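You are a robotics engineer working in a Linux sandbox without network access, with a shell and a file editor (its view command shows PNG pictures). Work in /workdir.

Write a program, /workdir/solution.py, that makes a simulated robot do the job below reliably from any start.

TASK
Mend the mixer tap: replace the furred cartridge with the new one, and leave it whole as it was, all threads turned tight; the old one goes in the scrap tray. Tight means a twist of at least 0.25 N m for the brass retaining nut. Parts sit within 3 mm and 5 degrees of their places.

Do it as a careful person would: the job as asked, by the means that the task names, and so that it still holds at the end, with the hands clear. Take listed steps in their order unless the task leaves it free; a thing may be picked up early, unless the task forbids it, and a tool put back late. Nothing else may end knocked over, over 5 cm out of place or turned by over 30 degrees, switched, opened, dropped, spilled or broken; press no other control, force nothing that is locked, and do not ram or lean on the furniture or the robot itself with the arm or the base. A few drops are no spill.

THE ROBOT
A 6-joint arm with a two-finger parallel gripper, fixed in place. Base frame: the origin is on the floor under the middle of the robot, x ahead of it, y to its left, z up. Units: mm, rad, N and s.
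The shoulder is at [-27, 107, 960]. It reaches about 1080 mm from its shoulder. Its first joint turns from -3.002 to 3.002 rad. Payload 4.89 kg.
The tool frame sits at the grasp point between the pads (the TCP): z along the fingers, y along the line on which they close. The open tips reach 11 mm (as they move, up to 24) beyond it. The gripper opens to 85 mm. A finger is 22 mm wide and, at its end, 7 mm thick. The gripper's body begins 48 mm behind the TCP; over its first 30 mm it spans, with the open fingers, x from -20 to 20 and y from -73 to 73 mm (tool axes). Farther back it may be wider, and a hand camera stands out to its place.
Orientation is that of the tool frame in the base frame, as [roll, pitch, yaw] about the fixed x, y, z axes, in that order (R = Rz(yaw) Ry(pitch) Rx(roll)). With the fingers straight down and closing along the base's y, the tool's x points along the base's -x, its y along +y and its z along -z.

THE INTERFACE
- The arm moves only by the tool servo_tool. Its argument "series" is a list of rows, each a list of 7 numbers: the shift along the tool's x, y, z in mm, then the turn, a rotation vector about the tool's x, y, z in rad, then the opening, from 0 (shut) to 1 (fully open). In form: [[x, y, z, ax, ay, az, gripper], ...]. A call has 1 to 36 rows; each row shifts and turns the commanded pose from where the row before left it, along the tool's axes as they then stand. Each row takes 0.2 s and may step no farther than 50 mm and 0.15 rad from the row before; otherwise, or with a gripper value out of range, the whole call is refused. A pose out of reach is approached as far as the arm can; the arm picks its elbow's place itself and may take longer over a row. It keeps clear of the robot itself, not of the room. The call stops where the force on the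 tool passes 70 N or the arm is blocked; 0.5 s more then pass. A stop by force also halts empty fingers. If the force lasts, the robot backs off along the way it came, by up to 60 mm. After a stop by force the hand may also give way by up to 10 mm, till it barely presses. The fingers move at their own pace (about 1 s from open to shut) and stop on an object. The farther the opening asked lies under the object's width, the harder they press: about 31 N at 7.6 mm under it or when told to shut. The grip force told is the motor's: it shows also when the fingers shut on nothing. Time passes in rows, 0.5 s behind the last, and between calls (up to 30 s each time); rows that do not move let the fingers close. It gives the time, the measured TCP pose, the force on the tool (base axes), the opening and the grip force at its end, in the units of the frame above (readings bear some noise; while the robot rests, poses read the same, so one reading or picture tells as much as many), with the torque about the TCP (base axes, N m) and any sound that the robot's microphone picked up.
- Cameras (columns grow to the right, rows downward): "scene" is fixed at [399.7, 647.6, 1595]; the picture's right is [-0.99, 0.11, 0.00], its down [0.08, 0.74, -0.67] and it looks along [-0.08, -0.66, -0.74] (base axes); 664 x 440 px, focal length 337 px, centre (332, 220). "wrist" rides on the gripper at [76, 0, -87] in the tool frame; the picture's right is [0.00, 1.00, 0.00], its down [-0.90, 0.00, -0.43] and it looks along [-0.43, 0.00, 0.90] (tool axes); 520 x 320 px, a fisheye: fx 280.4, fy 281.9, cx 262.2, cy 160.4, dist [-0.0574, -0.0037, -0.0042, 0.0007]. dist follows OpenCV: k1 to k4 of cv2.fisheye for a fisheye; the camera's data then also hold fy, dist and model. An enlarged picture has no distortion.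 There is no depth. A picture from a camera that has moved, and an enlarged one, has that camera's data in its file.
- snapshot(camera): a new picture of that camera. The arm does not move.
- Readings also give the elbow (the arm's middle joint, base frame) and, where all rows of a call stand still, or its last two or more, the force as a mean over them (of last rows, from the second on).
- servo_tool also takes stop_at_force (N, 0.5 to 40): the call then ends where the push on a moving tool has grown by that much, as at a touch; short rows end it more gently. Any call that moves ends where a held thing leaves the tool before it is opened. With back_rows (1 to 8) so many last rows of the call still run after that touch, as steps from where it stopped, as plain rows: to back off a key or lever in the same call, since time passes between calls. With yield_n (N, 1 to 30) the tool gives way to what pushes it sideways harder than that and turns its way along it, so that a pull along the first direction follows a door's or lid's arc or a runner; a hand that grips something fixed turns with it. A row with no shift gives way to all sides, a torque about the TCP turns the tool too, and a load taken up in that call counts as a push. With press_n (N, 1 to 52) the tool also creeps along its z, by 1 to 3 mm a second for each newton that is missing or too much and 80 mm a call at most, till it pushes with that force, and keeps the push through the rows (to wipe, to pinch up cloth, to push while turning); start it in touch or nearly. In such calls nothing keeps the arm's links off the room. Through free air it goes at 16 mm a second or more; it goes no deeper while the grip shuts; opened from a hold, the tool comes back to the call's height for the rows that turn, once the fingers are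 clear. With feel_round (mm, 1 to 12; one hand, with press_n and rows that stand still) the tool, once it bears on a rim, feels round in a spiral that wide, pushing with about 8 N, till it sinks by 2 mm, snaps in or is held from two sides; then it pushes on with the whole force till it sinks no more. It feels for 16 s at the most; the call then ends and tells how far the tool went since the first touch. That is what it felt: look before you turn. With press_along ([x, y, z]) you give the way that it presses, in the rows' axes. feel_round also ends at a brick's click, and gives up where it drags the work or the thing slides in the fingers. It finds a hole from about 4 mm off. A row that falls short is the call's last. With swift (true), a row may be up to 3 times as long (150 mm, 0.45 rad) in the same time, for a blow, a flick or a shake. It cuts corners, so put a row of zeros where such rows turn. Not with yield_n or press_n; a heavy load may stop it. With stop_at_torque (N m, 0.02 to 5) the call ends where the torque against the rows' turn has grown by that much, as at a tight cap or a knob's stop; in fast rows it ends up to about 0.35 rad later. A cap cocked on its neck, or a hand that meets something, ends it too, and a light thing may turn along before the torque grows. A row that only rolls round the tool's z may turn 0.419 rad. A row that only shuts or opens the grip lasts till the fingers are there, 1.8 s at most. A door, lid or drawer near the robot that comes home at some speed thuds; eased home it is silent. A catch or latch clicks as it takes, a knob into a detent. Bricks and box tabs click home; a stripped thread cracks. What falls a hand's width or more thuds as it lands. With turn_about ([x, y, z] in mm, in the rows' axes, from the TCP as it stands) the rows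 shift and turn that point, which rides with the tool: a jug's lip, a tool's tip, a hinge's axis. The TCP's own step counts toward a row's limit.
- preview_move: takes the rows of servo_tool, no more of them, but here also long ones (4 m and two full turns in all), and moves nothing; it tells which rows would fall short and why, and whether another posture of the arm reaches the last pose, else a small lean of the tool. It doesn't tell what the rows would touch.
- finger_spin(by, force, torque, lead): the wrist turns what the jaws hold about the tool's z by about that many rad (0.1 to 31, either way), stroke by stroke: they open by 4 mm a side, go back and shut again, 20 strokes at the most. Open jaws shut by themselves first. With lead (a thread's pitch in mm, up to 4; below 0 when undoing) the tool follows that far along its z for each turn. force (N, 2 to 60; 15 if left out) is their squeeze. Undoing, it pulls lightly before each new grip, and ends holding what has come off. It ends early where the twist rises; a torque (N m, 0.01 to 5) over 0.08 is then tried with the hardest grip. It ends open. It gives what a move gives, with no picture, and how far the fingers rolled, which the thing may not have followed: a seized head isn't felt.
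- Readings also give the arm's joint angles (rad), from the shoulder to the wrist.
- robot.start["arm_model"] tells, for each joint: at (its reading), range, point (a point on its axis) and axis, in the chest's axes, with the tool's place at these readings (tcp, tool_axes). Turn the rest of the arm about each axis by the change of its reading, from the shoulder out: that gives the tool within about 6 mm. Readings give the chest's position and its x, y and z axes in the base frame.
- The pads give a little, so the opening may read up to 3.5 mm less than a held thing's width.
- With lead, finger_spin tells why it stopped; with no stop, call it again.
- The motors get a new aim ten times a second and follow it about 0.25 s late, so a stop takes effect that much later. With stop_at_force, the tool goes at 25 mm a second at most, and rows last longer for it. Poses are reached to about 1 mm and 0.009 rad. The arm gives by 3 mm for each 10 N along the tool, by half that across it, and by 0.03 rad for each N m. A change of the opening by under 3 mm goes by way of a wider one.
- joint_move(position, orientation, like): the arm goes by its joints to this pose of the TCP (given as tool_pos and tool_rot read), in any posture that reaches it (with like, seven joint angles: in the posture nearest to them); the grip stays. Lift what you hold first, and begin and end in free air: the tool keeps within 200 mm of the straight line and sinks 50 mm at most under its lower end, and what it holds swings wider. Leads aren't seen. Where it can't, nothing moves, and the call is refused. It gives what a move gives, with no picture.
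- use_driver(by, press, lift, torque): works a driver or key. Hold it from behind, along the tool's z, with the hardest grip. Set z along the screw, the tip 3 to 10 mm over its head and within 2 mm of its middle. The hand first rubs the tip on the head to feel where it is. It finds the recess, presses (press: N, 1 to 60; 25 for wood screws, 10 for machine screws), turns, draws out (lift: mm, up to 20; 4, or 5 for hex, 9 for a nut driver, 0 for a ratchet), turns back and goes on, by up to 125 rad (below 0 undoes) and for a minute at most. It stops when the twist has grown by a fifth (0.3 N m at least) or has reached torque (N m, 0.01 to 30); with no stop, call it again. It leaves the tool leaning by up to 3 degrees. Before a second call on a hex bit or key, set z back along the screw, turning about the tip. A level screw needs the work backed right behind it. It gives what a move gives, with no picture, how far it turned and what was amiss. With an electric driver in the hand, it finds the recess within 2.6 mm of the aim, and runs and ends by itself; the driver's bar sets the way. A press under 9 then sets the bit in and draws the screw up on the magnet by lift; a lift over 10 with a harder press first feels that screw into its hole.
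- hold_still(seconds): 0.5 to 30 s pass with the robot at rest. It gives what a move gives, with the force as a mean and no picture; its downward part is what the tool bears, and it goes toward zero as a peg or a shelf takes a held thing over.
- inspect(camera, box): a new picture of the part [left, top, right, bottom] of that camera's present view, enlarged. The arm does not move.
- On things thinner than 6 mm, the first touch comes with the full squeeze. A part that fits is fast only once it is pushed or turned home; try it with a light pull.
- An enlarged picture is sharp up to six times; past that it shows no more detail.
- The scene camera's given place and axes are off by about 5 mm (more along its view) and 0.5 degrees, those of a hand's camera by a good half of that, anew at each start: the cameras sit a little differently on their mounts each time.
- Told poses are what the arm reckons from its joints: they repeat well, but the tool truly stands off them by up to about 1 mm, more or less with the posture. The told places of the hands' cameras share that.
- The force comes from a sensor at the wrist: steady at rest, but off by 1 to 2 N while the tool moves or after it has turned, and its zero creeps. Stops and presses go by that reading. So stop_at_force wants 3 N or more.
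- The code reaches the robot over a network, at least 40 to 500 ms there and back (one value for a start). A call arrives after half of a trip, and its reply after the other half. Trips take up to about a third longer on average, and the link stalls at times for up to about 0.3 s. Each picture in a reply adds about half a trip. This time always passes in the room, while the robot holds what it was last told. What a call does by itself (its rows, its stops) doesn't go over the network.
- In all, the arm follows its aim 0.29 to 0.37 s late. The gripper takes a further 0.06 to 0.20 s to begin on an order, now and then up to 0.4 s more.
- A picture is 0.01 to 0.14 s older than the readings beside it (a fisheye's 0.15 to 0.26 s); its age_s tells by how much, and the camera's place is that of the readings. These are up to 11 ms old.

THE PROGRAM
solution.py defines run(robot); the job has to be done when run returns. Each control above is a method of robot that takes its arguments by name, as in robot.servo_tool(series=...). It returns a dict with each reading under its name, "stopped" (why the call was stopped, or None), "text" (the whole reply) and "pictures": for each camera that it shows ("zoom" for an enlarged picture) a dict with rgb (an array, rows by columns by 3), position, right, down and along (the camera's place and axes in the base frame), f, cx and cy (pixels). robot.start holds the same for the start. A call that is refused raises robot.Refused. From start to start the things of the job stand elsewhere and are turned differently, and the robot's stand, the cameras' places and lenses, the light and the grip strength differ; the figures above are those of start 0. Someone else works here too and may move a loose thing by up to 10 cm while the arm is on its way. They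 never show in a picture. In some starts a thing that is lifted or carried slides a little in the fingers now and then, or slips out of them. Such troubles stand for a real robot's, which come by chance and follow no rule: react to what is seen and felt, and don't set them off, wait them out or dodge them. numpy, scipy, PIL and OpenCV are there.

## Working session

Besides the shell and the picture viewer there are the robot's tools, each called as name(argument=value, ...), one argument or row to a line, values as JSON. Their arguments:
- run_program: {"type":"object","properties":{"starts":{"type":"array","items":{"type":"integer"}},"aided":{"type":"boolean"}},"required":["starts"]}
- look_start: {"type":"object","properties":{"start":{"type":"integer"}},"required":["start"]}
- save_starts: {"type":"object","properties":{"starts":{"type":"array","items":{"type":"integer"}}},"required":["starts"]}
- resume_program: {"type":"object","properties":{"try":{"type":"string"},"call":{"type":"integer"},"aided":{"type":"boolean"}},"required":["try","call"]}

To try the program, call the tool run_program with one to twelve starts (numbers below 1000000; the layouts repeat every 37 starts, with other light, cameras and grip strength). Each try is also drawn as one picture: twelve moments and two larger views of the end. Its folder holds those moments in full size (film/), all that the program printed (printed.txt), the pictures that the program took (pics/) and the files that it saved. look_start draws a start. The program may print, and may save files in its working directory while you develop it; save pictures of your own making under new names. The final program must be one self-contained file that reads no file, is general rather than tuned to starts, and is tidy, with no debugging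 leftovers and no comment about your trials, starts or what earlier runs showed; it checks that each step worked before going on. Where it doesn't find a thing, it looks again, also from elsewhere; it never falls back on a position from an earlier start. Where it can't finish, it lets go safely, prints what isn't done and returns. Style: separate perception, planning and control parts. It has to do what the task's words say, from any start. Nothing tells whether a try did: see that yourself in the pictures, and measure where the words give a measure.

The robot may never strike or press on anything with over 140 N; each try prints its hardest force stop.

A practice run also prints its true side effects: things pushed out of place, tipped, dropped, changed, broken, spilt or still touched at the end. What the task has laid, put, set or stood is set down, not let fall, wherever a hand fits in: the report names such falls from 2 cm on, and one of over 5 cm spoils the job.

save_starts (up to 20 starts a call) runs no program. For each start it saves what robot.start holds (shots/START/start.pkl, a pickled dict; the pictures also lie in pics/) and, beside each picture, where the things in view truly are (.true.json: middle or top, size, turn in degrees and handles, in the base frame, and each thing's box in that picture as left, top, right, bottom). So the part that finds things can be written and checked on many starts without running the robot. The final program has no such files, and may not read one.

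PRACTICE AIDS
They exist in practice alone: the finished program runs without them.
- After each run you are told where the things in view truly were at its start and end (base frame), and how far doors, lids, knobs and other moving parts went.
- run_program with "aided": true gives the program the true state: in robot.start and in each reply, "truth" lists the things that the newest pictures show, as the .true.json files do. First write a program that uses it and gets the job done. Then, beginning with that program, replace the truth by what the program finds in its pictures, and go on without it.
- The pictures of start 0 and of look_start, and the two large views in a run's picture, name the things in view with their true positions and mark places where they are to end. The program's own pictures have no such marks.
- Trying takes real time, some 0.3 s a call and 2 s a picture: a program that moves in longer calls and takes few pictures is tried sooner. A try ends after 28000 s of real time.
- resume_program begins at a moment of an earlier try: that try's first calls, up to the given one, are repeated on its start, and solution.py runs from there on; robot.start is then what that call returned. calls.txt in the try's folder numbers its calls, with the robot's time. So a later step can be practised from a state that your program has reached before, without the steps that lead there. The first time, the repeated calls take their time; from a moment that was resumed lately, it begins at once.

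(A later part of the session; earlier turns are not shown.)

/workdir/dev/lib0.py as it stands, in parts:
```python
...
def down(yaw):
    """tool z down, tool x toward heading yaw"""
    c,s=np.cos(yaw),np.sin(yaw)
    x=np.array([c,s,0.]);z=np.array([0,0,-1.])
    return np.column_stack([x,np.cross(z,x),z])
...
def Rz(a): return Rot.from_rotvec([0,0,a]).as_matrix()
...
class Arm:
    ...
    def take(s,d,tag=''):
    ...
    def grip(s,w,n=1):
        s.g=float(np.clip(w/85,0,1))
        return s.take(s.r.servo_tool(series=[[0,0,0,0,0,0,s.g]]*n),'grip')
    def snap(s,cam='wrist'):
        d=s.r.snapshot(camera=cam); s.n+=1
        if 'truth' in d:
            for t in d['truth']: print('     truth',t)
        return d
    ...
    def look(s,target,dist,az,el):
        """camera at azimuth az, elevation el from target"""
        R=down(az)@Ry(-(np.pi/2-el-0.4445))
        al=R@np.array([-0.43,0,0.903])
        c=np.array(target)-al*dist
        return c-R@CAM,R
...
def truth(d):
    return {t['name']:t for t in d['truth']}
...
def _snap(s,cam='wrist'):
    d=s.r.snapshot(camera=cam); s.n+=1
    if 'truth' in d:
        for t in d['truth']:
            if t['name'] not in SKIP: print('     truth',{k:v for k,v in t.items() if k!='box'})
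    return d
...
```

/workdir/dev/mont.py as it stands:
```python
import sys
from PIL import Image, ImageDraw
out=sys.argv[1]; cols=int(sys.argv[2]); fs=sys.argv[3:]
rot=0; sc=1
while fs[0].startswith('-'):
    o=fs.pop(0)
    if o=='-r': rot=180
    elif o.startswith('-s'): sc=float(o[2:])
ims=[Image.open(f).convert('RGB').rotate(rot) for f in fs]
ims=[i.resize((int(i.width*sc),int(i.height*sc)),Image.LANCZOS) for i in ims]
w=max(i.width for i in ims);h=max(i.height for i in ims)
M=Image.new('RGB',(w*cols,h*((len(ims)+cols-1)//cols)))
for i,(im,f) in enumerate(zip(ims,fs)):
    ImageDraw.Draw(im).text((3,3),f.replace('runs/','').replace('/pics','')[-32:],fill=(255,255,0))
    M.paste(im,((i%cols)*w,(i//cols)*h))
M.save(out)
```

```bash
cd /workdir; cat > dev/pr.sh <<'E'
#!/bin/bash
grep -v "truth {" $1/printed.txt | sed -e "s/joints allow a turn about the tool's z of: \[[^]]*\]//" | grep -v '^ *$' | cut -c1-${2:-330}
E
chmod +x dev/pr.sh; dev/pr.sh runs/005_start0; python3 dev/mont.py pics/a.png 3 -r runs/005_start0/pics/*zoom.png
```

```text
[0] start t=0.0 p=[369.1, 421.6, 1186.2] r=[3.141, -0.002, -3.141] F=[0.0, 0.0, 0.0] T=[0.0, 0.0, 0.0] w=85.2 g=0.0 j6=0.679 stop=None
[1] move t=3.4 p=[830.5, 374.8, 1000.7] r=[3.14, -0.002, -3.141] F=[0.1, -0.1, 0.0] T=[0.02, -0.02, -0.01] w=85.2 g=0.0 j6=0.295 stop=None
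[4] move t=6.4 p=[830.3, 374.3, 922.7] r=[-3.14, 0.005, -3.142] F=[-0.4, -0.2, -0.2] T=[0.04, -0.07, 0.02] w=85.2 g=0.0 j6=0.297 stop=None
[5] move t=7.5 p=[829.6, 375.5, 921.8] r=[-3.141, -0.003, 3.142] F=[-0.1, -0.2, 0.4] T=[0.04, -0.03, 0.02] w=85.2 g=0.0 j6=0.297 stop=None
[6] grip t=9.2 p=[829.7, 375.0, 921.8] r=[-3.14, -0.003, 3.142] F=[0.2, -1.7, 2.8] T=[-0.05, -0.02, 0.0] w=48.8 g=30.7 j6=0.297 stop=None
       mean force: [-0.09, -1.01, 1.4] |  | heard: pop
[9] move t=11.7 p=[829.8, 375.0, 922.4] r=[-3.14, -0.003, 3.142] F=[-0.1, 0.2, -2.6] T=[-0.2, -0.03, 0.0] w=48.8 g=30.5 j6=0.297 stop=None
       mean force: [0.07, -0.58, -1.09] |  | heard: snap
[10] move t=13.2 p=[829.7, 374.8, 922.1] r=[-3.138, 0.0, -3.142] F=[-0.8, -2.8, -6.6] T=[-0.19, 0.08, 0.0] w=48.8 g=30.9 j6=0.297 stop=None
       mean force: [-0.63, -2.86, -6.33] | 
[11] move t=14.7 p=[829.7, 374.8, 922.1] r=[-3.138, 0.0, -3.142] F=[-0.4, -3.0, -10.1] T=[-0.18, 0.05, 0.01] w=48.8 g=30.4 j6=0.297 stop=None
       mean force: [-0.44, -2.97, -9.95] | 
[12] move t=16.2 p=[829.9, 375.0, 929.2] r=[3.128, 0.003, 3.142] F=[-0.7, -1.2, -0.9] T=[0.0, -0.01, -0.01] w=48.8 g=31.1 j6=0.293 stop=None
       mean force: [-0.85, -2.37, -1.24] |  | heard: pop
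[13] move t=17.7 p=[830.2, 375.2, 931.1] r=[-3.138, 0.002, -3.142] F=[-0.7, -0.3, -1.0] T=[0.0, -0.08, 0.0] w=48.8 g=30.7 j6=0.298 stop=None
       mean force: [-0.74, -0.18, -1.2] | 
[14] move t=19.2 p=[830.0, 375.3, 932.6] r=[-3.138, 0.002, -3.142] F=[-0.7, -0.2, -2.0] T=[0.01, -0.05, -0.01] w=48.8 g=30.9 j6=0.298 stop=None
       mean force: [-0.51, -0.2, -1.67] | 
[15] move t=20.7 p=[829.8, 375.0, 934.7] r=[3.136, 0.002, 3.142] F=[-0.2, -0.5, -1.6] T=[0.04, -0.03, -0.01] w=48.8 g=31.1 j6=0.295 stop=None
       mean force: [-0.29, -0.56, -1.54] | 
[16] move t=22.1 p=[830.1, 375.5, 936.5] r=[-3.14, -0.007, 3.141] F=[0.3, 0.4, -1.3] T=[-0.05, 0.03, 0.0] w=48.8 g=30.8 j6=0.297 stop=None
       mean force: [0.02, 0.03, -1.26] | 
[17] move t=24.2 p=[829.8, 375.0, 990.6] r=[-3.138, 0.003, -3.142] F=[0.0, 0.3, -0.7] T=[-0.03, 0.0, -0.02] w=48.8 g=31.5 j6=0.298 stop=None
[20] move t=26.6 p=[828.9, 432.7, 990.0] r=[3.14, 0.007, 3.141] F=[0.4, -0.2, -0.9] T=[0.03, 0.04, 0.01] w=48.8 g=30.2 j6=0.361 stop=None
       out of reach, approached as far as the arm can: row 2 (row 2: joint 3 at its end (1 is at the shoulder); short by 9.0 mm and 0.0 rad) | 
[21] move t=28.2 p=[827.1, 479.1, 919.1] r=[3.138, 0.009, 3.141] F=[0.4, -0.3, -1.2] T=[0.05, 0.04, 0.01] w=48.8 g=30.7 j6=0.41 stop=None
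       out of reach, approached as far as the arm can: row 3 (row 3: joint 3 at its end (1 is at the shoulder); short by 24.0 mm and 0.0 rad) | 
[22] move t=33.5 p=[825.6, 498.6, 883.6] r=[3.135, 0.012, 3.14] F=[0.6, -0.2, -1.1] T=[0.02, 0.06, 0.0] w=48.8 g=30.9 j6=0.431 stop=None
       out of reach, approached as far as the arm can: row 22 (row 22: joint 3 at its end (1 is at the shoulder); short by 3.0 mm and 0.0 rad) | 
[23] move t=37.4 p=[823.7, 511.9, 860.0] r=[3.128, 0.014, 3.14] F=[-0.1, 0.4, -1.0] T=[-0.03, -0.03, -0.01] w=48.8 g=31.3 j6=0.443 stop=None
       out of reach, approached as far as the arm can: row 15 (row 15: joint 3 at its end (1 is at the shoulder); short by 3.0 mm and 0.0 rad) | 
[24] move t=40.9 p=[821.4, 522.4, 839.1] r=[3.126, 0.016, 3.14] F=[-0.3, 0.1, -1.3] T=[-0.02, -0.06, 0.01] w=48.8 g=30.8 j6=0.454 stop=None
       out of reach, approached as far as the arm can: row 13 (row 13: joint 3 at its end (1 is at the shoulder); short by 3.0 mm and 0.0 rad) | 
[25] grip t=42.6 p=[821.4, 522.3, 839.2] r=[3.126, 0.016, 3.14] F=[-0.1, -0.1, -0.1] T=[0.02, -0.02, 0.01] w=85.2 g=0.1 j6=0.456 stop=None
       mean force: [-0.21, -0.24, -0.3] | 
[26] move t=43.7 p=[820.6, 524.0, 849.3] r=[3.121, 0.023, 3.14] F=[-0.1, -0.1, -0.3] T=[0.01, -0.01, 0.01] w=85.2 g=0.1 j6=0.456 stop=None
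       out of reach, approached as far as the arm can: row 1 (row 1: joint 3 at its end (1 is at the shoulder); short by 31.0 mm and 0.017 rad) | 
[27] move t=45.7 p=[829.9, 375.1, 969.0] r=[3.14, 0.0, 3.141] F=[-0.3, 0.0, -0.2] T=[-0.01, -0.05, 0.01] w=85.2 g=0.1 j6=0.295 stop=None
        | heard: pop
[30] move t=48.5 p=[767.0, 375.1, 980.4] r=[-3.138, 0.626, -3.136] F=[-0.1, 0.0, -0.3] T=[0.04, -0.01, 0.01] w=85.2 g=0.0 j6=0.314 stop=None
```

View /workdir/pics/a.png

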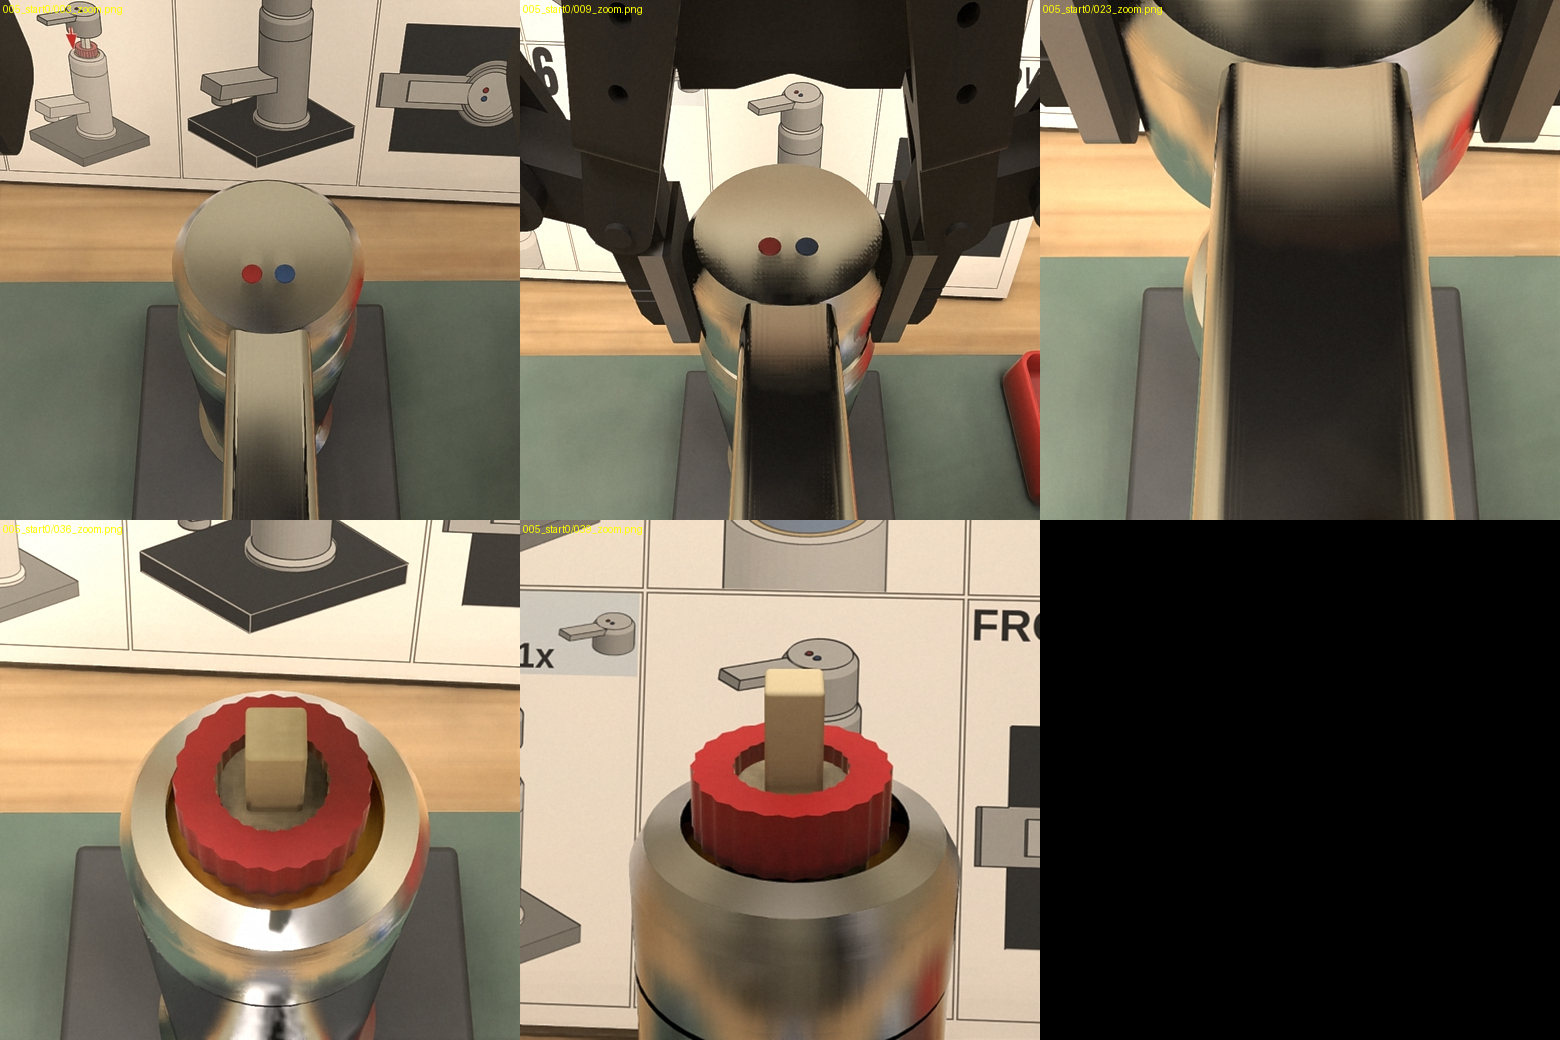

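```bash
cd /workdir; cat >> dev/lib0.py <<'E'
def _go(s,p=None,R=None,g=None,step=40,astep=0.14,still=0,tag='go',sync=False,**kw):
    if g is not None: s.g=g
    if not hasattr(s,'cp') or sync: s.cp,s.cR=s.p.copy(),s.R.copy()
    p=s.cp if p is None else np.array(p,float); R=s.cR if R is None else R
    rows=s.rows(p,R,s.g,step,astep,s.cp,s.cR)+[[0,0,0,0,0,0,s.g]]*still
    s.cp,s.cR=p,R
    while rows:
        d=s.take(s.r.servo_tool(series=rows[:36],**kw),tag+str(np.round(p,1))); rows=rows[36:]
        if d['stopped'] or 'out of reach' in d['text']:
            s.cp,s.cR=s.p.copy(),s.R.copy(); break
    return d
Arm.go=_go
def _sync(s): s.cp,s.cR=s.p.copy(),s.R.copy()
Arm.sync=_sync
Z=lambda z:np.array([0,0,float(z)])
E
cat > dev/e3.py <<'E'
def run(robot):
    a=Arm(robot); T=truth(robot.start)
    tap=np.array([830,375,0.]); R=down(np.pi)
    def park(P,z,w):
        P=np.array([*P,0.])
        a.go(P+Z(940),R)
        a.go(P+Z(z+12),R)
        a.go(P+Z(z-6),R,step=2,stop_at_force=4)
        a.grip(w)
        a.go(P+Z(z+60),R)
        a.zat(P+Z(760),45)
        a.go(P+Z(940),R)
        a.go(tap+Z(970),R)
    a.go(tap+Z(1000),R)
    a.go(tap+Z(922),R,step=15,g=.8)
    a.take(robot.hold_still(seconds=1),'hold')
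    a.take(robot.hold_still(seconds=1),'hold')
    a.grip(30)
    a.go(tap+Z(935),R,step=2)
    a.go(tap+Z(970),R,step=10)
    park((790,500),922-153,65)
    a.go(tap+Z(935),R,g=45/85,step=10,still=2)
    a.zat(tap+Z(915),45)
    a.go(tap+Z(910),R,step=1,stop_at_force=3)
    a.zat(tap+Z(915),45)
    a.go(a.p+Z(4),R,step=2)
    a.grip(15)
    z=a.p[2]
    a.zat(tap+Z(915),45)
    for i in range(5):
        a.go(a.cp+Z(2),R,still=2)
    a.go(tap+Z(970),R,step=10)
    a.zat(tap+Z(950),45)
    park((730,570),z-152,50)
    a.zat(tap+Z(905),45)
E
cat dev/lib0.py dev/e3.py > solution.py
```

```text
(no output)
```

run_program(
  starts=[0],
  aided=true,
)

```text
start 0: the program ran to its end; ended at 81 s after 47 calls; force stops 0; side effects: none; picture: runs/006_start0/film.png
truly, at the start (base frame, mm): new cartridge middle [763.0, 234.0, 789.0], turned 28.0 degrees; chrome dome cover middle [830.0, 375.0, 888.0], turned -90.0 degrees; tap lever middle [804.0, 375.0, 923.0], turned -90.0 degrees; scrap tray top [845.0, 180.0, 753.0], turned -90.0 degrees
truly, at the end (base frame, mm): new cartridge middle [763.0, 234.0, 789.0], turned 28.0 degrees; heat limiter ring middle [731.0, 571.0, 754.0], turned -90.0 degrees; brass retaining nut middle [830.0, 375.0, 885.0], turned -90.0 degrees; chrome dome cover middle [830.0, 375.0, 888.0], turned -90.0 degrees; tap lever middle [631.0, 536.0, 756.0], turned 179.0 degrees; furred cartridge middle [830.0, 375.0, 887.0], turned -90.0 degrees; scrap tray top [845.0, 180.0, 753.0], turned -90.0 degrees; mixer tap body middle [806.0, 375.0, 812.0], turned -90.0 degrees; tap repair work board middle [805.0, 375.0, 744.0], turned -90.0 degrees; mixer tap leaflet middle [1060.0, 417.0, 873.0], turned -93.0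 degrees; scrap tray middle [845.0, 180.0, 764.0], turned -90.0 degrees
4] t=75.3 p=[729.3, 570.2, 834.2] r=[3.142, 0.007, 3.142] F=[-0.1, -0.4, 0.0] T=[0.06, -0.02, -0.02] w=50.1 g=0.1 j6=0.555 stop=None
       joints allow a turn about the tool's z of: [2.443, -3.491]
     truth {'name': 'new cartridge', 'centre': [763.0, 234.0, 789.0], 'size': [35.0, 35.0, 80.0], 'yaw': 28.0, 'tilt': 0, 'foot_top_z': [749.0, 829.0]}
     truth {'name': 'heat limiter ring', 'centre': [731.0, 571.0, 754.0], 'size': [32.0, 32.0, 11.0], 'yaw': -90.0, 'tilt': 0, 'foot_top_z': [749.0, 760.0]}
     truth {'name': 'brass retaining nut', 'centre': [830.0, 375.0, 885.0], 'size': [42.0, 48.0, 17.0], 'yaw': -90.0, 'tilt': 0, 'foot_top_z': [877.0, 894.0]}
     truth {'name': 'chrome dome cover', 'centre': [830.0, 375.0, 888.0], 'size': [54.0, 54.0, 26.0], 'yaw': -90.0, 'tilt': 0, 'foot_top_z': [875.0, 901.0]}
     truth {'name': 'tap lever', 'centre': [631.0, 536.0, 756.0], 'size': [49.0, 100.0, 41.0], 'yaw': 179.0, 'tilt': 175, 'foot_top_z': [731.0, 781.0]}
     truth {'name': 'furred cartridge', 'centre': [830.0, 375.0, 887.0], 'size': [35.0, 35.0, 80.0], 'yaw': -90.0, 'tilt': 0, 'foot_top_z': [847.0, 927.0]}
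[44] go[730. 570. 940.] t=77.7 p=[728.8, 569.7, 939.8] r=[3.142, 0.007, 3.142] F=[-0.2, -0.3, 0.1] T=[0.04, 0.0, -0.01] w=50.1 g=0.0 j6=0.553 stop=None
       joints allow a turn about the tool's z of: [2.443, -3.491]
[45] go[830. 375. 970.] t=79.8 p=[828.9, 374.5, 970.7] r=[3.14, 0.005, 3.141] F=[0.3, -0.4, 0.2] T=[0.03, 0.07, -0.01] w=50.1 g=0.1 j6=0.297 stop=None
       joints allow a turn about the tool's z of: [2.618, -3.316]
     truth {'name': 'new cartridge', 'centre': [763.0, 234.0, 789.0], 'size': [35.0, 35.0, 80.0], 'yaw': 28.0, 'tilt': 0, 'foot_top_z': [749.0, 829.0]}
     truth {'name': 'heat limiter ring', 'centre': [731.0, 571.0, 754.0], 'size': [32.0, 32.0, 11.0], 'yaw': -90.0, 'tilt': 0, 'foot_top_z': [749.0, 760.0]}
     truth {'name': 'brass retaining nut', 'centre': [830.0, 375.0, 885.0], 'size': [42.0, 48.0, 17.0], 'yaw': -90.0, 'tilt': 0, 'foot_top_z': [877.0, 894.0]}
     truth {'name': 'chrome dome cover', 'centre': [830.0, 375.0, 888.0], 'size': [54.0, 54.0, 26.0], 'yaw': -90.0, 'tilt': 0, 'foot_top_z': [875.0, 901.0]}
     truth {'name': 'tap lever', 'centre': [631.0, 536.0, 756.0], 'size': [49.0, 100.0, 41.0], 'yaw': 179.0, 'tilt': 175, 'foot_top_z': [731.0, 781.0]}
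     truth {'name': 'furred cartridge', 'centre': [830.0, 375.0, 887.0], 'size': [35.0, 35.0, 80.0], 'yaw': -90.0, 'tilt': 0, 'foot_top_z': [847.0, 927.0]}
```

```bash
cd /workdir; dev/pr.sh runs/006_start0 250; python3 dev/mont.py pics/a.png 4 -r -s0.8 runs/006_start0/pics/*zoom.png; sed -i "s/if t\['name'\] not in SKIP: print('     truth',{k:v for k,v in t.items() if k!='box'})/if t['name'] not in SKIP and LAST.get(t['name'])!=(t['centre'],t['yaw'],t['tilt']): LAST[t['name']]=(t['centre'],t['yaw'],t['tilt']); print('     TRUE',t['name'],*LAST[t['name']],t['foot_top_z'])/; s/^SKIP=/LAST={}\nSKIP=/" dev/lib0.py
```

```text
[0] start t=0.0 p=[369.1, 421.6, 1186.2] r=[3.141, -0.002, -3.141] F=[0.0, 0.0, 0.0] T=[0.0, 0.0, 0.0] w=85.2 g=0.0 j6=0.679 stop=None
[1] go[ 830.  375. 1000.] t=3.4 p=[830.5, 374.8, 1000.7] r=[3.14, -0.002, -3.141] F=[0.1, -0.1, 0.0] T=[0.02, -0.02, -0.01] w=85.2 g=0.0 j6=0.295 stop=None
[2] go[830. 375. 922.] t=5.5 p=[830.5, 374.4, 922.4] r=[3.141, -0.002, -3.141] F=[0.1, -0.5, 0.0] T=[0.08, 0.01, 0.0] w=68.4 g=0.0 j6=0.295 stop=None
[3] hold t=7.3 p=[830.5, 374.5, 922.4] r=[3.141, -0.002, -3.141] F=[-0.1, -0.4, -0.2] T=[0.06, -0.03, 0.0] w=68.4 g=0.0 j6=0.295 stop=None
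       mean force: [-0.15, -0.47, -0.02]
[4] hold t=9.1 p=[830.5, 374.4, 922.4] r=[3.141, -0.002, -3.141] F=[-0.2, -0.5, 0.3] T=[0.08, -0.04, 0.0] w=68.4 g=0.0 j6=0.295 stop=None
       mean force: [-0.13, -0.49, 0.11]
[5] grip t=10.8 p=[830.5, 374.5, 922.5] r=[3.14, -0.002, -3.141] F=[-0.1, 0.0, 0.0] T=[0.06, -0.04, 0.01] w=48.8 g=30.4 j6=0.295 stop=None
       mean force: [-0.18, -0.28, 0.15] | 
[6] go[830. 375. 935.] t=13.1 p=[830.9, 374.7, 935.9] r=[3.141, -0.002, -3.141] F=[-0.1, 0.1, -1.2] T=[-0.01, -0.03, -0.02] w=48.8 g=30.4 j6=0.295 stop=None
        | heard: pop
[7] go[830. 375. 970.] t=14.7 p=[830.8, 374.8, 971.3] r=[3.141, -0.002, -3.141] F=[0.0, -0.1, -1.4] T=[0.02, -0.03, 0.0] w=48.8 g=30.6 j6=0.295 stop=None
[8] go[790. 500. 940.] t=16.6 p=[790.9, 499.6, 941.1] r=[3.141, -0.002, -3.141] F=[0.0, -0.3, 0.0] T=[0.05, -0.02, 0.01] w=30.0 g=0.0 j6=0.447 stop=None
        | heard: thud
[9] go[790. 500. 781.] t=17.6 p=[791.2, 499.9, 943.5] r=[3.14, 0.001, -3.141] F=[-0.6, 0.0, 0.6] T=[0.03, -0.12, -0.01] w=30.4 g=0.0 j6=0.449 stop=stopped in row 1: the held thing left the tool; the commanded pose is now the measured one
        | stopped in row 1: the held thing left the tool; the commanded pose is now the measured one
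[10] go[790. 500. 763.] t=25.6 p=[791.2, 499.6, 869.7] r=[3.141, -0.002, 3.142] F=[0.3, 0.1, 0.4] T=[-0.02, 0.04, 0.01] w=30.4 g=0.1 j6=0.449 stop=None
[11] go[790. 500. 763.] t=33.7 p=[790.9, 499.9, 796.8] r=[3.141, -0.002, 3.142] F=[-0.2, 0.0, -0.1] T=[-0.01, -0.04, 0.01] w=30.4 g=0.1 j6=0.449 stop=None
[12] go[790. 500. 763.] t=37.6 p=[790.7, 500.1, 772.0] r=[3.141, -0.002, 3.142] F=[0.0, -0.1, 0.8] T=[0.01, 0.04, -0.01] w=30.4 g=0.0 j6=0.449 stop=stopped in row 15: the force on the tool changed by as much as was asked; the commanded pose now lies 
        | stopped in row 15: the force on the tool changed by as much as was asked; the commanded pose now lies on the row's line, as far along as the tool got
[13] grip t=39.3 p=[790.7, 500.1, 772.1] r=[3.141, -0.002, 3.142] F=[0.0, 0.0, -0.1] T=[0.01, 0.01, -0.01] w=65.3 g=0.0 j6=0.449 stop=None
       mean force: [0.03, -0.14, 0.17] | 
[14] go[790. 500. 829.] t=40.6 p=[789.4, 499.3, 828.3] r=[3.141, -0.002, 3.142] F=[-0.1, -0.1, -0.5] T=[0.02, -0.01, -0.02] w=65.3 g=0.3 j6=0.449 stop=None
[17] go[790. 500. 940.] t=43.0 p=[789.4, 500.1, 938.9] r=[3.141, -0.002, 3.142] F=[-0.1, 0.1, -0.2] T=[0.0, 0.0, 0.0] w=65.3 g=0.1 j6=0.449 stop=None
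[18] go[830. 375. 970.] t=44.7 p=[829.8, 374.7, 969.8] r=[3.14, -0.002, 3.142] F=[0.0, -0.2, 0.0] T=[0.03, 0.01, 0.0] w=65.3 g=0.0 j6=0.295 stop=None
[19] go[830. 375. 935.] t=46.8 p=[829.5, 374.6, 934.7] r=[3.141, -0.002, 3.142] F=[0.0, 0.3, 0.4] T=[-0.02, 0.01, 0.0] w=45.2 g=0.1 j6=0.297 stop=None
       mean force: [0.09, 0.22, 0.2] | 
[22] go[830. 375. 910.] t=51.6 p=[829.6, 374.6, 922.3] r=[3.141, -0.002, 3.142] F=[0.3, -0.2, 0.4] T=[0.01, 0.04, 0.0] w=45.2 g=0.0 j6=0.297 stop=stopped in row 16: the force on the tool changed by as much as was asked; the commanded pose now lies on
        | stopped in row 16: the force on the tool changed by as much as was asked; the commanded pose now lies on the row's line, as far along as the tool got
[25] go[829.6 374.6 926.3] t=53.8 p=[829.4, 374.8, 926.5] r=[3.141, -0.002, 3.142] F=[0.2, 0.1, -0.5] T=[-0.03, 0.03, -0.02] w=45.2 g=0.3 j6=0.297 stop=None
[26] grip t=55.2 p=[829.4, 374.8, 926.4] r=[3.141, -0.002, 3.142] F=[0.2, 0.3, -0.1] T=[-0.05, 0.03, -0.03] w=32.0 g=30.8 j6=0.297 stop=None
       mean force: [0.16, 0.02, -0.33] | 
[29] go[829.6 374.6 928.3] t=57.6 p=[829.5, 374.8, 928.4] r=[3.141, -0.002, 3.142] F=[0.5, -0.3, -0.5] T=[0.03, 0.07, -0.02] w=32.0 g=31.0 j6=0.297 stop=None
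       mean force: [0.32, -0.18, -0.26] | 
[30] go[829.6 374.6 930.3] t=59.1 p=[829.5, 375.0, 930.2] r=[3.141, -0.002, 3.142] F=[0.4, 0.2, -0.5] T=[-0.04, 0.06, -0.02] w=32.0 g=30.8 j6=0.297 stop=None
       mean force: [0.35, 0.0, -0.39] | 
[31] go[829.6 374.6 932.3] t=60.6 p=[829.6, 374.8, 932.5] r=[3.141, -0.002, 3.142] F=[0.3, -0.3, -0.6] T=[0.03, 0.05, -0.02] w=32.0 g=31.0 j6=0.297 stop=None
       mean force: [0.42, -0.37, -0.52] | 
[32] go[829.6 374.6 934.3] t=62.1 p=[829.4, 374.9, 934.5] r=[3.141, -0.002, 3.142] F=[0.3, 0.1, -0.6] T=[-0.02, 0.05, -0.03] w=32.0 g=30.6 j6=0.297 stop=None
       mean force: [0.41, 0.0, -0.4] | 
[33] go[829.6 374.6 936.3] t=63.6 p=[829.4, 374.9, 936.7] r=[3.141, -0.002, 3.142] F=[0.0, -0.2, -0.4] T=[0.03, 0.02, 0.0] w=32.0 g=30.6 j6=0.297 stop=None
       mean force: [0.12, -0.1, -0.41] | 
[34] go[830. 375. 970.] t=65.3 p=[829.8, 374.8, 969.6] r=[3.141, -0.002, 3.142] F=[0.3, -0.2, -0.9] T=[0.01, 0.04, -0.02] w=32.0 g=30.6 j6=0.297 stop=None
[37] go[730. 570. 940.] t=68.3 p=[730.0, 570.5, 938.9] r=[3.141, -0.002, 3.142] F=[0.1, -0.3, -0.4] T=[0.05, 0.01, -0.01] w=32.0 g=30.8 j6=0.553 stop=None
[38] go[730.  570.  786.4] t=70.0 p=[730.6, 570.3, 786.6] r=[3.14, 0.0, 3.142] F=[0.4, 0.2, -0.5] T=[-0.02, 0.05, 0.0] w=32.0 g=30.7 j6=0.552 stop=None
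[39] go[730.  570.  768.4] t=72.5 p=[730.6, 570.3, 774.3] r=[3.141, -0.002, 3.142] F=[0.3, -0.2, 0.5] T=[0.03, 0.06, 0.01] w=32.0 g=31.2 j6=0.552 stop=stopped in row 9: the force on the tool changed by as much as was asked; the commanded pose now lie
        | stopped in row 9: the force on the tool changed by as much as was asked; the commanded pose now lies on the row's line, as far along as the tool got
[40] grip t=74.0 p=[730.7, 570.3, 774.3] r=[3.141, -0.002, 3.142] F=[0.0, -0.2, 0.3] T=[0.02, 0.01, 0.01] w=50.1 g=0.1 j6=0.552 stop=None
       mean force: [0.14, -0.26, 0.27] | 
[41] go[730.  570.  834.4] t=75.3 p=[729.3, 570.2, 834.2] r=[3.142, 0.007, 3.142] F=[-0.1, -0.4, 0.0] T=[0.06, -0.02, -0.02] w=50.1 g=0.1 j6=0.555 stop=None
[44] go[730. 570. 940.] t=77.7 p=[728.8, 569.7, 939.8] r=[3.142, 0.007, 3.142] F=[-0.2, -0.3, 0.1] T=[0.04, 0.0, -0.01] w=50.1 g=0.0 j6=0.553 stop=None
[45] go[830. 375. 970.] t=79.8 p=[828.9, 374.5, 970.7] r=[3.14, 0.005, 3.141] F=[0.3, -0.4, 0.2] T=[0.03, 0.07, -0.01] w=50.1 g=0.1 j6=0.297 stop=None
```

View /workdir/pics/a.png

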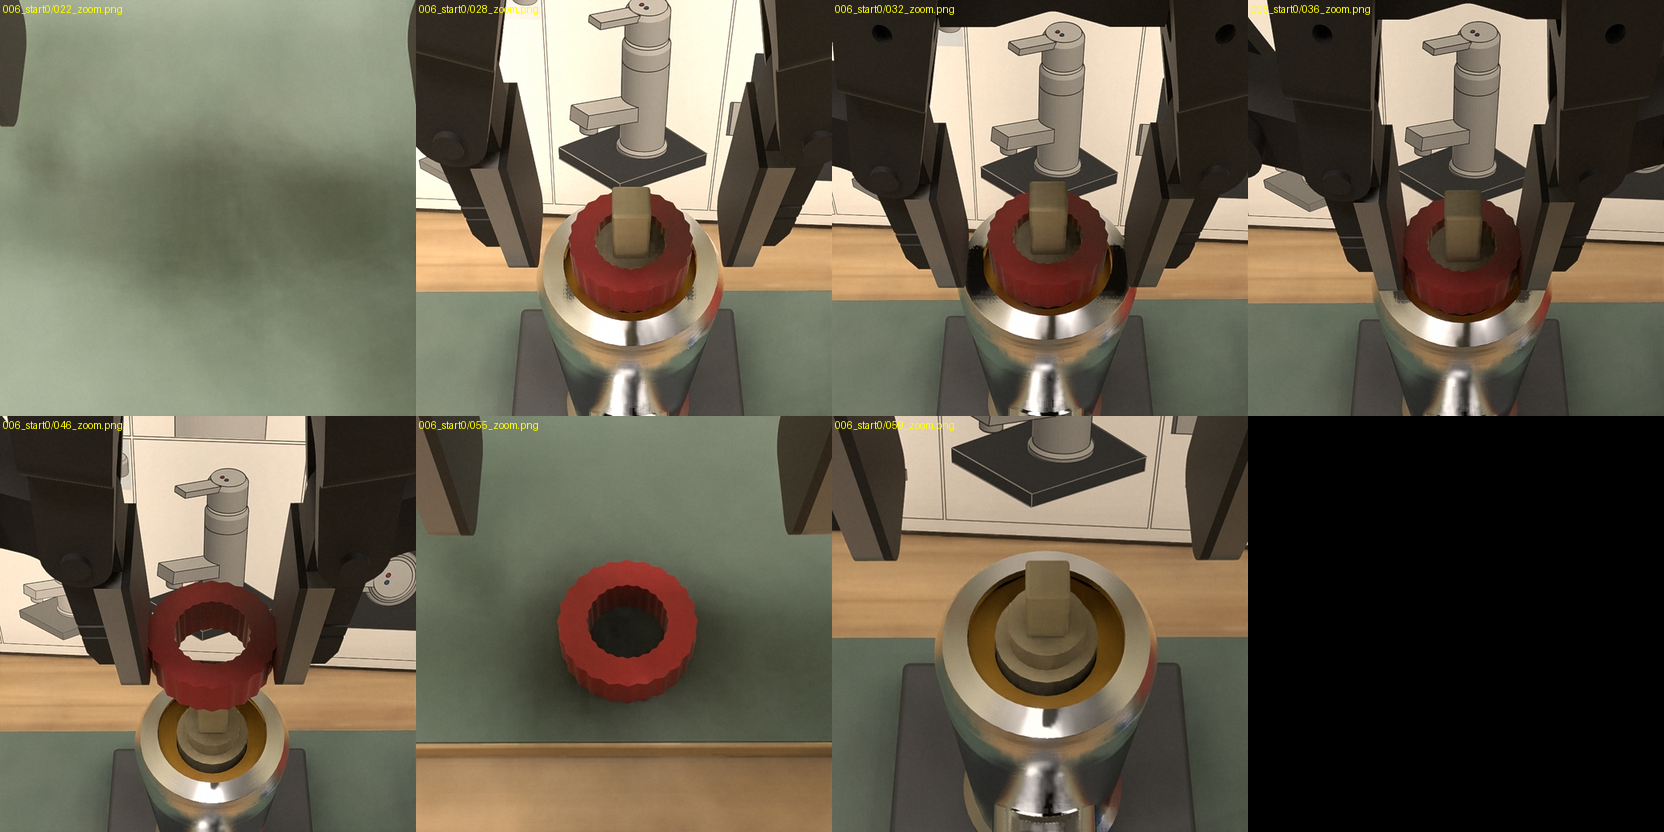

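View /workdir/runs/006_start0/film.png

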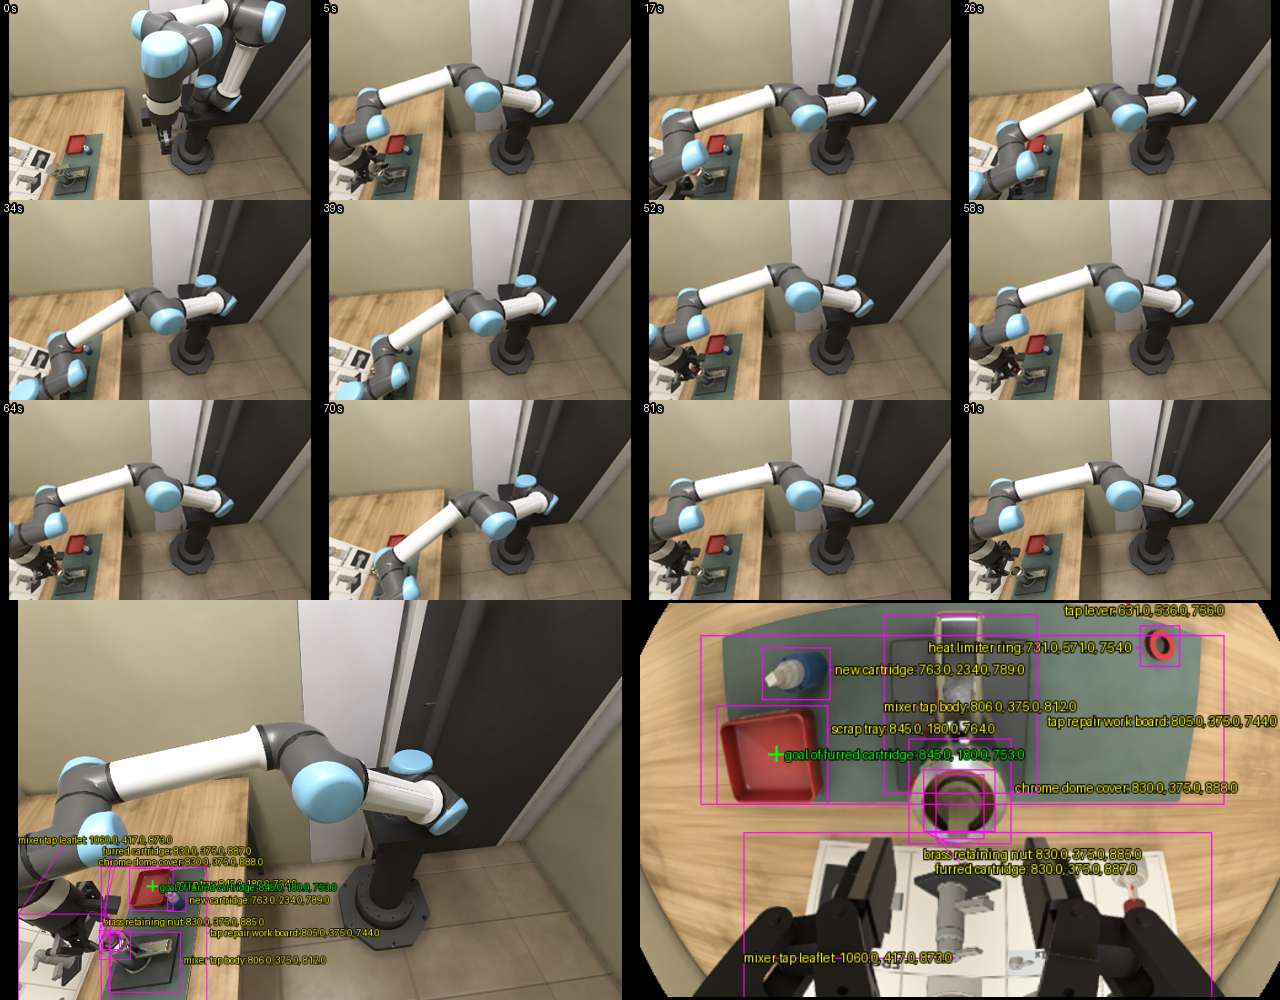

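```bash
cd /workdir; cat > dev/e4.py <<'E'
def run(robot):
    a=Arm(robot)
    tap=np.array([830,375,0.]); R=down(np.pi)
    a.go(tap+Z(930),R,g=72/85)
    a.go(tap+Z(899),R,step=8)
    a.grip(30)
    a.zat(tap+Z(890),45)
    for i in range(5):
        a.go(a.cp+Z(1.5),R,still=2)
    a.zat(tap+Z(890),45)
E
cat dev/lib0.py dev/e4.py > solution.py; cat > dev/pr.sh <<'E'
#!/bin/bash
grep -v "truth {" $1/printed.txt | sed -e "s/joints allow a turn about the tool's z of: \[[^]]*\]//" -e 's/stop=None//' -e 's/stop=stopped in row.*/STOP/' | grep -v '^ *$' | cut -c1-${2:-330}
E
```

```text
(no output)
```

resume_program(
  try="006_start0",
  call=47,
  aided=true,
)

```text
start 0: the program ran to its end; ended at 95 s after 12 calls; force stops 0; side effects: mixer dome is still touched; picture: runs/007_start0/film.png
truly, at the start (base frame, mm): new cartridge middle [763.0, 234.0, 789.0], turned 28.0 degrees; chrome dome cover middle [830.0, 375.0, 888.0], turned -90.0 degrees; tap lever middle [804.0, 375.0, 923.0], turned -90.0 degrees; scrap tray top [845.0, 180.0, 753.0], turned -90.0 degrees
truly, at the end (base frame, mm): new cartridge middle [763.0, 234.0, 789.0], turned 28.0 degrees; heat limiter ring middle [731.0, 571.0, 754.0], turned -90.0 degrees; brass retaining nut middle [830.0, 375.0, 885.0], turned -90.0 degrees; chrome dome cover middle [830.0, 375.0, 895.0], turned -90.0 degrees; tap lever middle [631.0, 536.0, 756.0], turned 179.0 degrees; furred cartridge middle [830.0, 375.0, 887.0], turned -90.0 degrees; scrap tray top [845.0, 180.0, 753.0], turned -90.0 degrees; mixer tap body middle [806.0, 375.0, 812.0], turned -90.0 degrees; tap repair work board middle [805.0, 375.0, 744.0], turned -90.0 degrees; mixer tap leaflet middle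 [1060.0, 417.0, 873.0], turned -93.0 degrees; scrap tray middle [845.0, 180.0, 764.0], turned -90.0 degrees
 and cy of its own
[1] go[830. 375. 930.] t=82.0 p=[830.2, 375.2, 930.6] r=[-3.141, -0.001, -3.141] F=[-0.2, -0.1, 0.3] T=[0.0, -0.01, 0.0] w=72.0 g=0.1 j6=0.297 stop=None
       joints allow a turn about the tool's z of: [2.618, -3.316]
[2] go[830. 375. 899.] t=83.7 p=[830.0, 375.1, 898.7] r=[-3.141, -0.001, -3.141] F=[0.0, 0.3, 0.7] T=[-0.03, 0.01, 0.0] w=72.0 g=0.0 j6=0.297 stop=None
       joints allow a turn about the tool's z of: [2.618, -3.316]
[3] grip t=85.3 p=[830.1, 374.6, 899.2] r=[-3.14, -0.001, -3.141] F=[0.0, -2.3, 1.4] T=[-0.09, -0.01, -0.01] w=54.3 g=31.0 j6=0.297 stop=None
       mean force: [0.15, -1.37, 0.9] | joints allow a turn about the tool's z of: [2.618, -3.316]
     TRUE new cartridge [763.0, 234.0, 789.0] 28.0 0 [749.0, 829.0]
     TRUE heat limiter ring [731.0, 571.0, 754.0] -90.0 0 [749.0, 760.0]
     TRUE brass retaining nut [830.0, 375.0, 885.0] -90.0 0 [877.0, 894.0]
     TRUE chrome dome cover [830.0, 375.0, 888.0] -90.0 0 [875.0, 901.0]
     TRUE tap lever [631.0, 536.0, 756.0] 179.0 175 [731.0, 781.0]
     TRUE furred cartridge [830.0, 375.0, 887.0] -90.0 0 [847.0, 927.0]
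[6] go[830.  375.  900.5] t=87.7 p=[830.1, 374.6, 899.2] r=[-3.14, -0.001, -3.141] F=[0.3, -0.7, -2.2] T=[-0.03, 0.0, -0.01] w=54.3 g=30.2 j6=0.297 stop=None
       mean force: [0.68, -1.07, -1.52] | joints allow a turn about the tool's z of: [2.618, -3.316]
[7] go[830. 375. 902.] t=89.2 p=[830.2, 374.6, 899.2] r=[-3.14, -0.001, -3.141] F=[-0.3, -0.6, -5.0] T=[-0.01, 0.0, -0.01] w=54.3 g=31.0 j6=0.297 stop=None
       mean force: [-0.07, -0.35, -4.86] | joints allow a turn about the tool's z of: [2.618, -3.316]
[8] go[830.  375.  903.5] t=90.7 p=[829.9, 375.2, 903.3] r=[-3.141, -0.001, -3.141] F=[0.3, -0.1, 0.3] T=[0.02, 0.04, 0.0] w=54.3 g=30.6 j6=0.297 stop=None
       mean force: [0.25, -0.2, 0.01] | joints allow a turn about the tool's z of: [2.618, -3.316] | heard: pop
[9] go[830. 375. 905.] t=92.2 p=[829.8, 375.2, 905.1] r=[-3.141, -0.001, -3.141] F=[0.5, -0.1, -0.1] T=[0.01, 0.07, -0.01] w=54.3 g=30.9 j6=0.297 stop=None
       mean force: [0.21, -0.07, -0.08] | joints allow a turn about the tool's z of: [2.618, -3.316]
[10] go[830.  375.  906.5] t=93.7 p=[830.1, 375.0, 905.9] r=[-3.141, -0.001, -3.141] F=[0.1, -0.3, -0.1] T=[0.05, 0.04, -0.01] w=54.3 g=31.0 j6=0.297 stop=None
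       mean force: [0.22, -0.17, 0.02] | joints allow a turn about the tool's z of: [2.618, -3.316]
     TRUE chrome dome cover [830.0, 375.0, 895.0] -90.0 0 [882.0, 908.0]
```

```bash
cd /workdir; cat >> dev/lib0.py <<'E'
def park(a,tap,R,P,z,w):
    P=np.array([*P,0.])
    a.go(P+Z(940),R,step=20)
    a.go(P+Z(z+12),R,step=20)
    a.go(P+Z(z-6),R,step=2,stop_at_force=4)
    a.grip(w)
    a.go(P+Z(z+60),R)
    a.zat(P+Z(760),45)
    a.go(P+Z(940),R)
    a.go(tap+Z(970),R)
E
cat > dev/e4.py <<'E'
def run(robot):
    a=Arm(robot); a.g=30/85
    tap=np.array([830,375,0.]); R=down(np.pi)
    a.go(tap+Z(965),R,step=10)
    a.zat(tap+Z(955),45)
    park(a,tap,R,(800,490),899-126,72)
    a.zat(tap+Z(890),45)
    p,R2=a.look(tap+Z(890),200,np.pi,0.3); a.go(p,R2)
    a.zat(tap+Z(890),45)
    a.go(tap+Z(950),R,g=62/85)
    a.go(tap+Z(901),R,step=8)
    a.grip(30)
    a.zat(tap+Z(890),45)
    for i in range(1,7):
        a.go(a.cp,R@Rz(-0.02*i),still=2)
    for i in range(1,4):
        a.go(a.cp,R@Rz(-1.047*i),still=2)
        a.snap()
    a.zat(tap+Z(890),45)
E
cat dev/lib0.py dev/e4.py > solution.py; tail -3 runs/007_start0/calls.txt
```

```text
57 93.7 s servo_tool
58 94.0 s snapshot
59 94.5 s inspect
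```

resume_program(
  try="007_start0",
  call=57,
  aided=true,
)

```text
start 0: the program ran to its end; ended at 142 s after 36 calls; force stops 0; side effects: mixer nut is still touched; picture: runs/008_start0/film.png
truly, at the start (base frame, mm): new cartridge middle [763.0, 234.0, 789.0], turned 28.0 degrees; chrome dome cover middle [830.0, 375.0, 888.0], turned -90.0 degrees; tap lever middle [804.0, 375.0, 923.0], turned -90.0 degrees; scrap tray top [845.0, 180.0, 753.0], turned -90.0 degrees
truly, at the end (base frame, mm): new cartridge middle [763.0, 234.0, 789.0], turned 28.0 degrees; heat limiter ring middle [731.0, 571.0, 754.0], turned -90.0 degrees; brass retaining nut middle [830.0, 375.0, 886.0], turned 90.0 degrees; chrome dome cover middle [800.0, 490.0, 762.0], turned -90.0 degrees; furred cartridge middle [830.0, 375.0, 887.0], turned -90.0 degrees; scrap tray top [845.0, 180.0, 753.0], turned -90.0 degrees; mixer tap body middle [806.0, 375.0, 812.0], turned -90.0 degrees; tap repair work board middle [805.0, 375.0, 744.0], turned -90.0 degrees; mixer tap leaflet middle [1060.0, 417.0, 873.0], turned -93.0 degrees; scrap tray middle [845.0, 180.0, 764.0], turned -90.0 degrees
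1.] t=123.9 p=[828.8, 374.6, 901.7] r=[-3.138, 0.003, -3.129] F=[0.1, -1.5, 3.7] T=[0.2, 0.15, -0.16] w=42.0 g=30.9 j6=0.284 stop=None
       mean force: [0.26, 0.1, 2.27] | joints allow a turn about the tool's z of: [2.793, -3.316]
[24] go[830. 375. 901.] t=125.4 p=[828.8, 374.6, 901.7] r=[-3.138, 0.006, -3.105] F=[0.7, -0.7, 2.6] T=[-0.27, -0.06, -0.07] w=42.0 g=30.8 j6=0.262 stop=None
       mean force: [0.08, 0.32, 2.87] | joints allow a turn about the tool's z of: [2.793, -3.316]
[25] go[830. 375. 901.] t=126.9 p=[828.8, 374.6, 901.7] r=[-3.138, 0.005, -3.089] F=[0.6, -1.0, 3.0] T=[-0.18, -0.06, -0.07] w=42.0 g=30.3 j6=0.244 stop=None
       mean force: [0.43, 0.09, 2.94] | joints allow a turn about the tool's z of: [2.793, -3.142]
[26] go[830. 375. 901.] t=128.4 p=[828.8, 374.5, 901.7] r=[-3.136, 0.005, -3.065] F=[1.3, -0.8, 2.9] T=[0.0, 0.15, -0.1] w=42.0 g=31.0 j6=0.222 stop=None
       mean force: [0.61, 0.19, 2.87] | joints allow a turn about the tool's z of: [2.793, -3.142]
[27] go[830. 375. 901.] t=129.9 p=[828.8, 374.5, 901.7] r=[-3.136, 0.005, -3.047] F=[0.4, -0.7, 3.6] T=[-0.04, 0.03, -0.08] w=42.0 g=31.0 j6=0.204 stop=None
       mean force: [0.53, 0.07, 3.07] | joints allow a turn about the tool's z of: [2.793, -3.142]
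[28] go[830. 375. 901.] t=131.4 p=[828.8, 374.5, 901.7] r=[-3.138, 0.005, -3.025] F=[0.7, 0.3, 3.0] T=[0.01, 0.07, -0.05] w=42.0 g=30.5 j6=0.18 stop=None
       mean force: [0.68, 0.35, 2.96] | joints allow a turn about the tool's z of: [2.793, -3.142]
[29] go[830. 375. 901.] t=134.1 p=[829.6, 373.8, 901.8] r=[-3.14, 0.005, -2.101] F=[1.0, -3.4, 3.2] T=[0.12, 0.14, -0.06] w=42.0 g=31.0 j6=-0.745 stop=None
       mean force: [0.79, -3.78, 3.09] | joints allow a turn about the tool's z of: [3.665, -2.269]
     TRUE brass retaining nut [830.0, 375.0, 885.0] -30.0 0 [877.0, 894.0]
[31] go[830. 375. 901.] t=137.4 p=[830.5, 373.9, 902.3] r=[-3.141, 0.002, -1.051] F=[6.4, -3.2, 2.5] T=[0.28, 0.51, -0.06] w=42.0 g=30.7 j6=-1.796 stop=None
       mean force: [6.23, -3.19, 2.46] | joints allow a turn about the tool's z of: [4.712, -1.222]
     TRUE brass retaining nut [830.0, 375.0, 886.0] 30.0 0 [877.0, 894.0]
[33] go[830. 375. 901.] t=140.8 p=[830.8, 374.8, 902.2] r=[3.141, -0.002, -0.002] F=[8.6, -0.7, 1.9] T=[0.29, 0.28, -0.04] w=42.0 g=31.4 j6=-2.843 stop=None
       mean force: [8.7, -0.49, 1.89] | joints allow a turn about the tool's z of: [5.76, -0.175]
     TRUE brass retaining nut [830.0, 375.0, 886.0] 90.0 0 [877.0, 895.0]
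```

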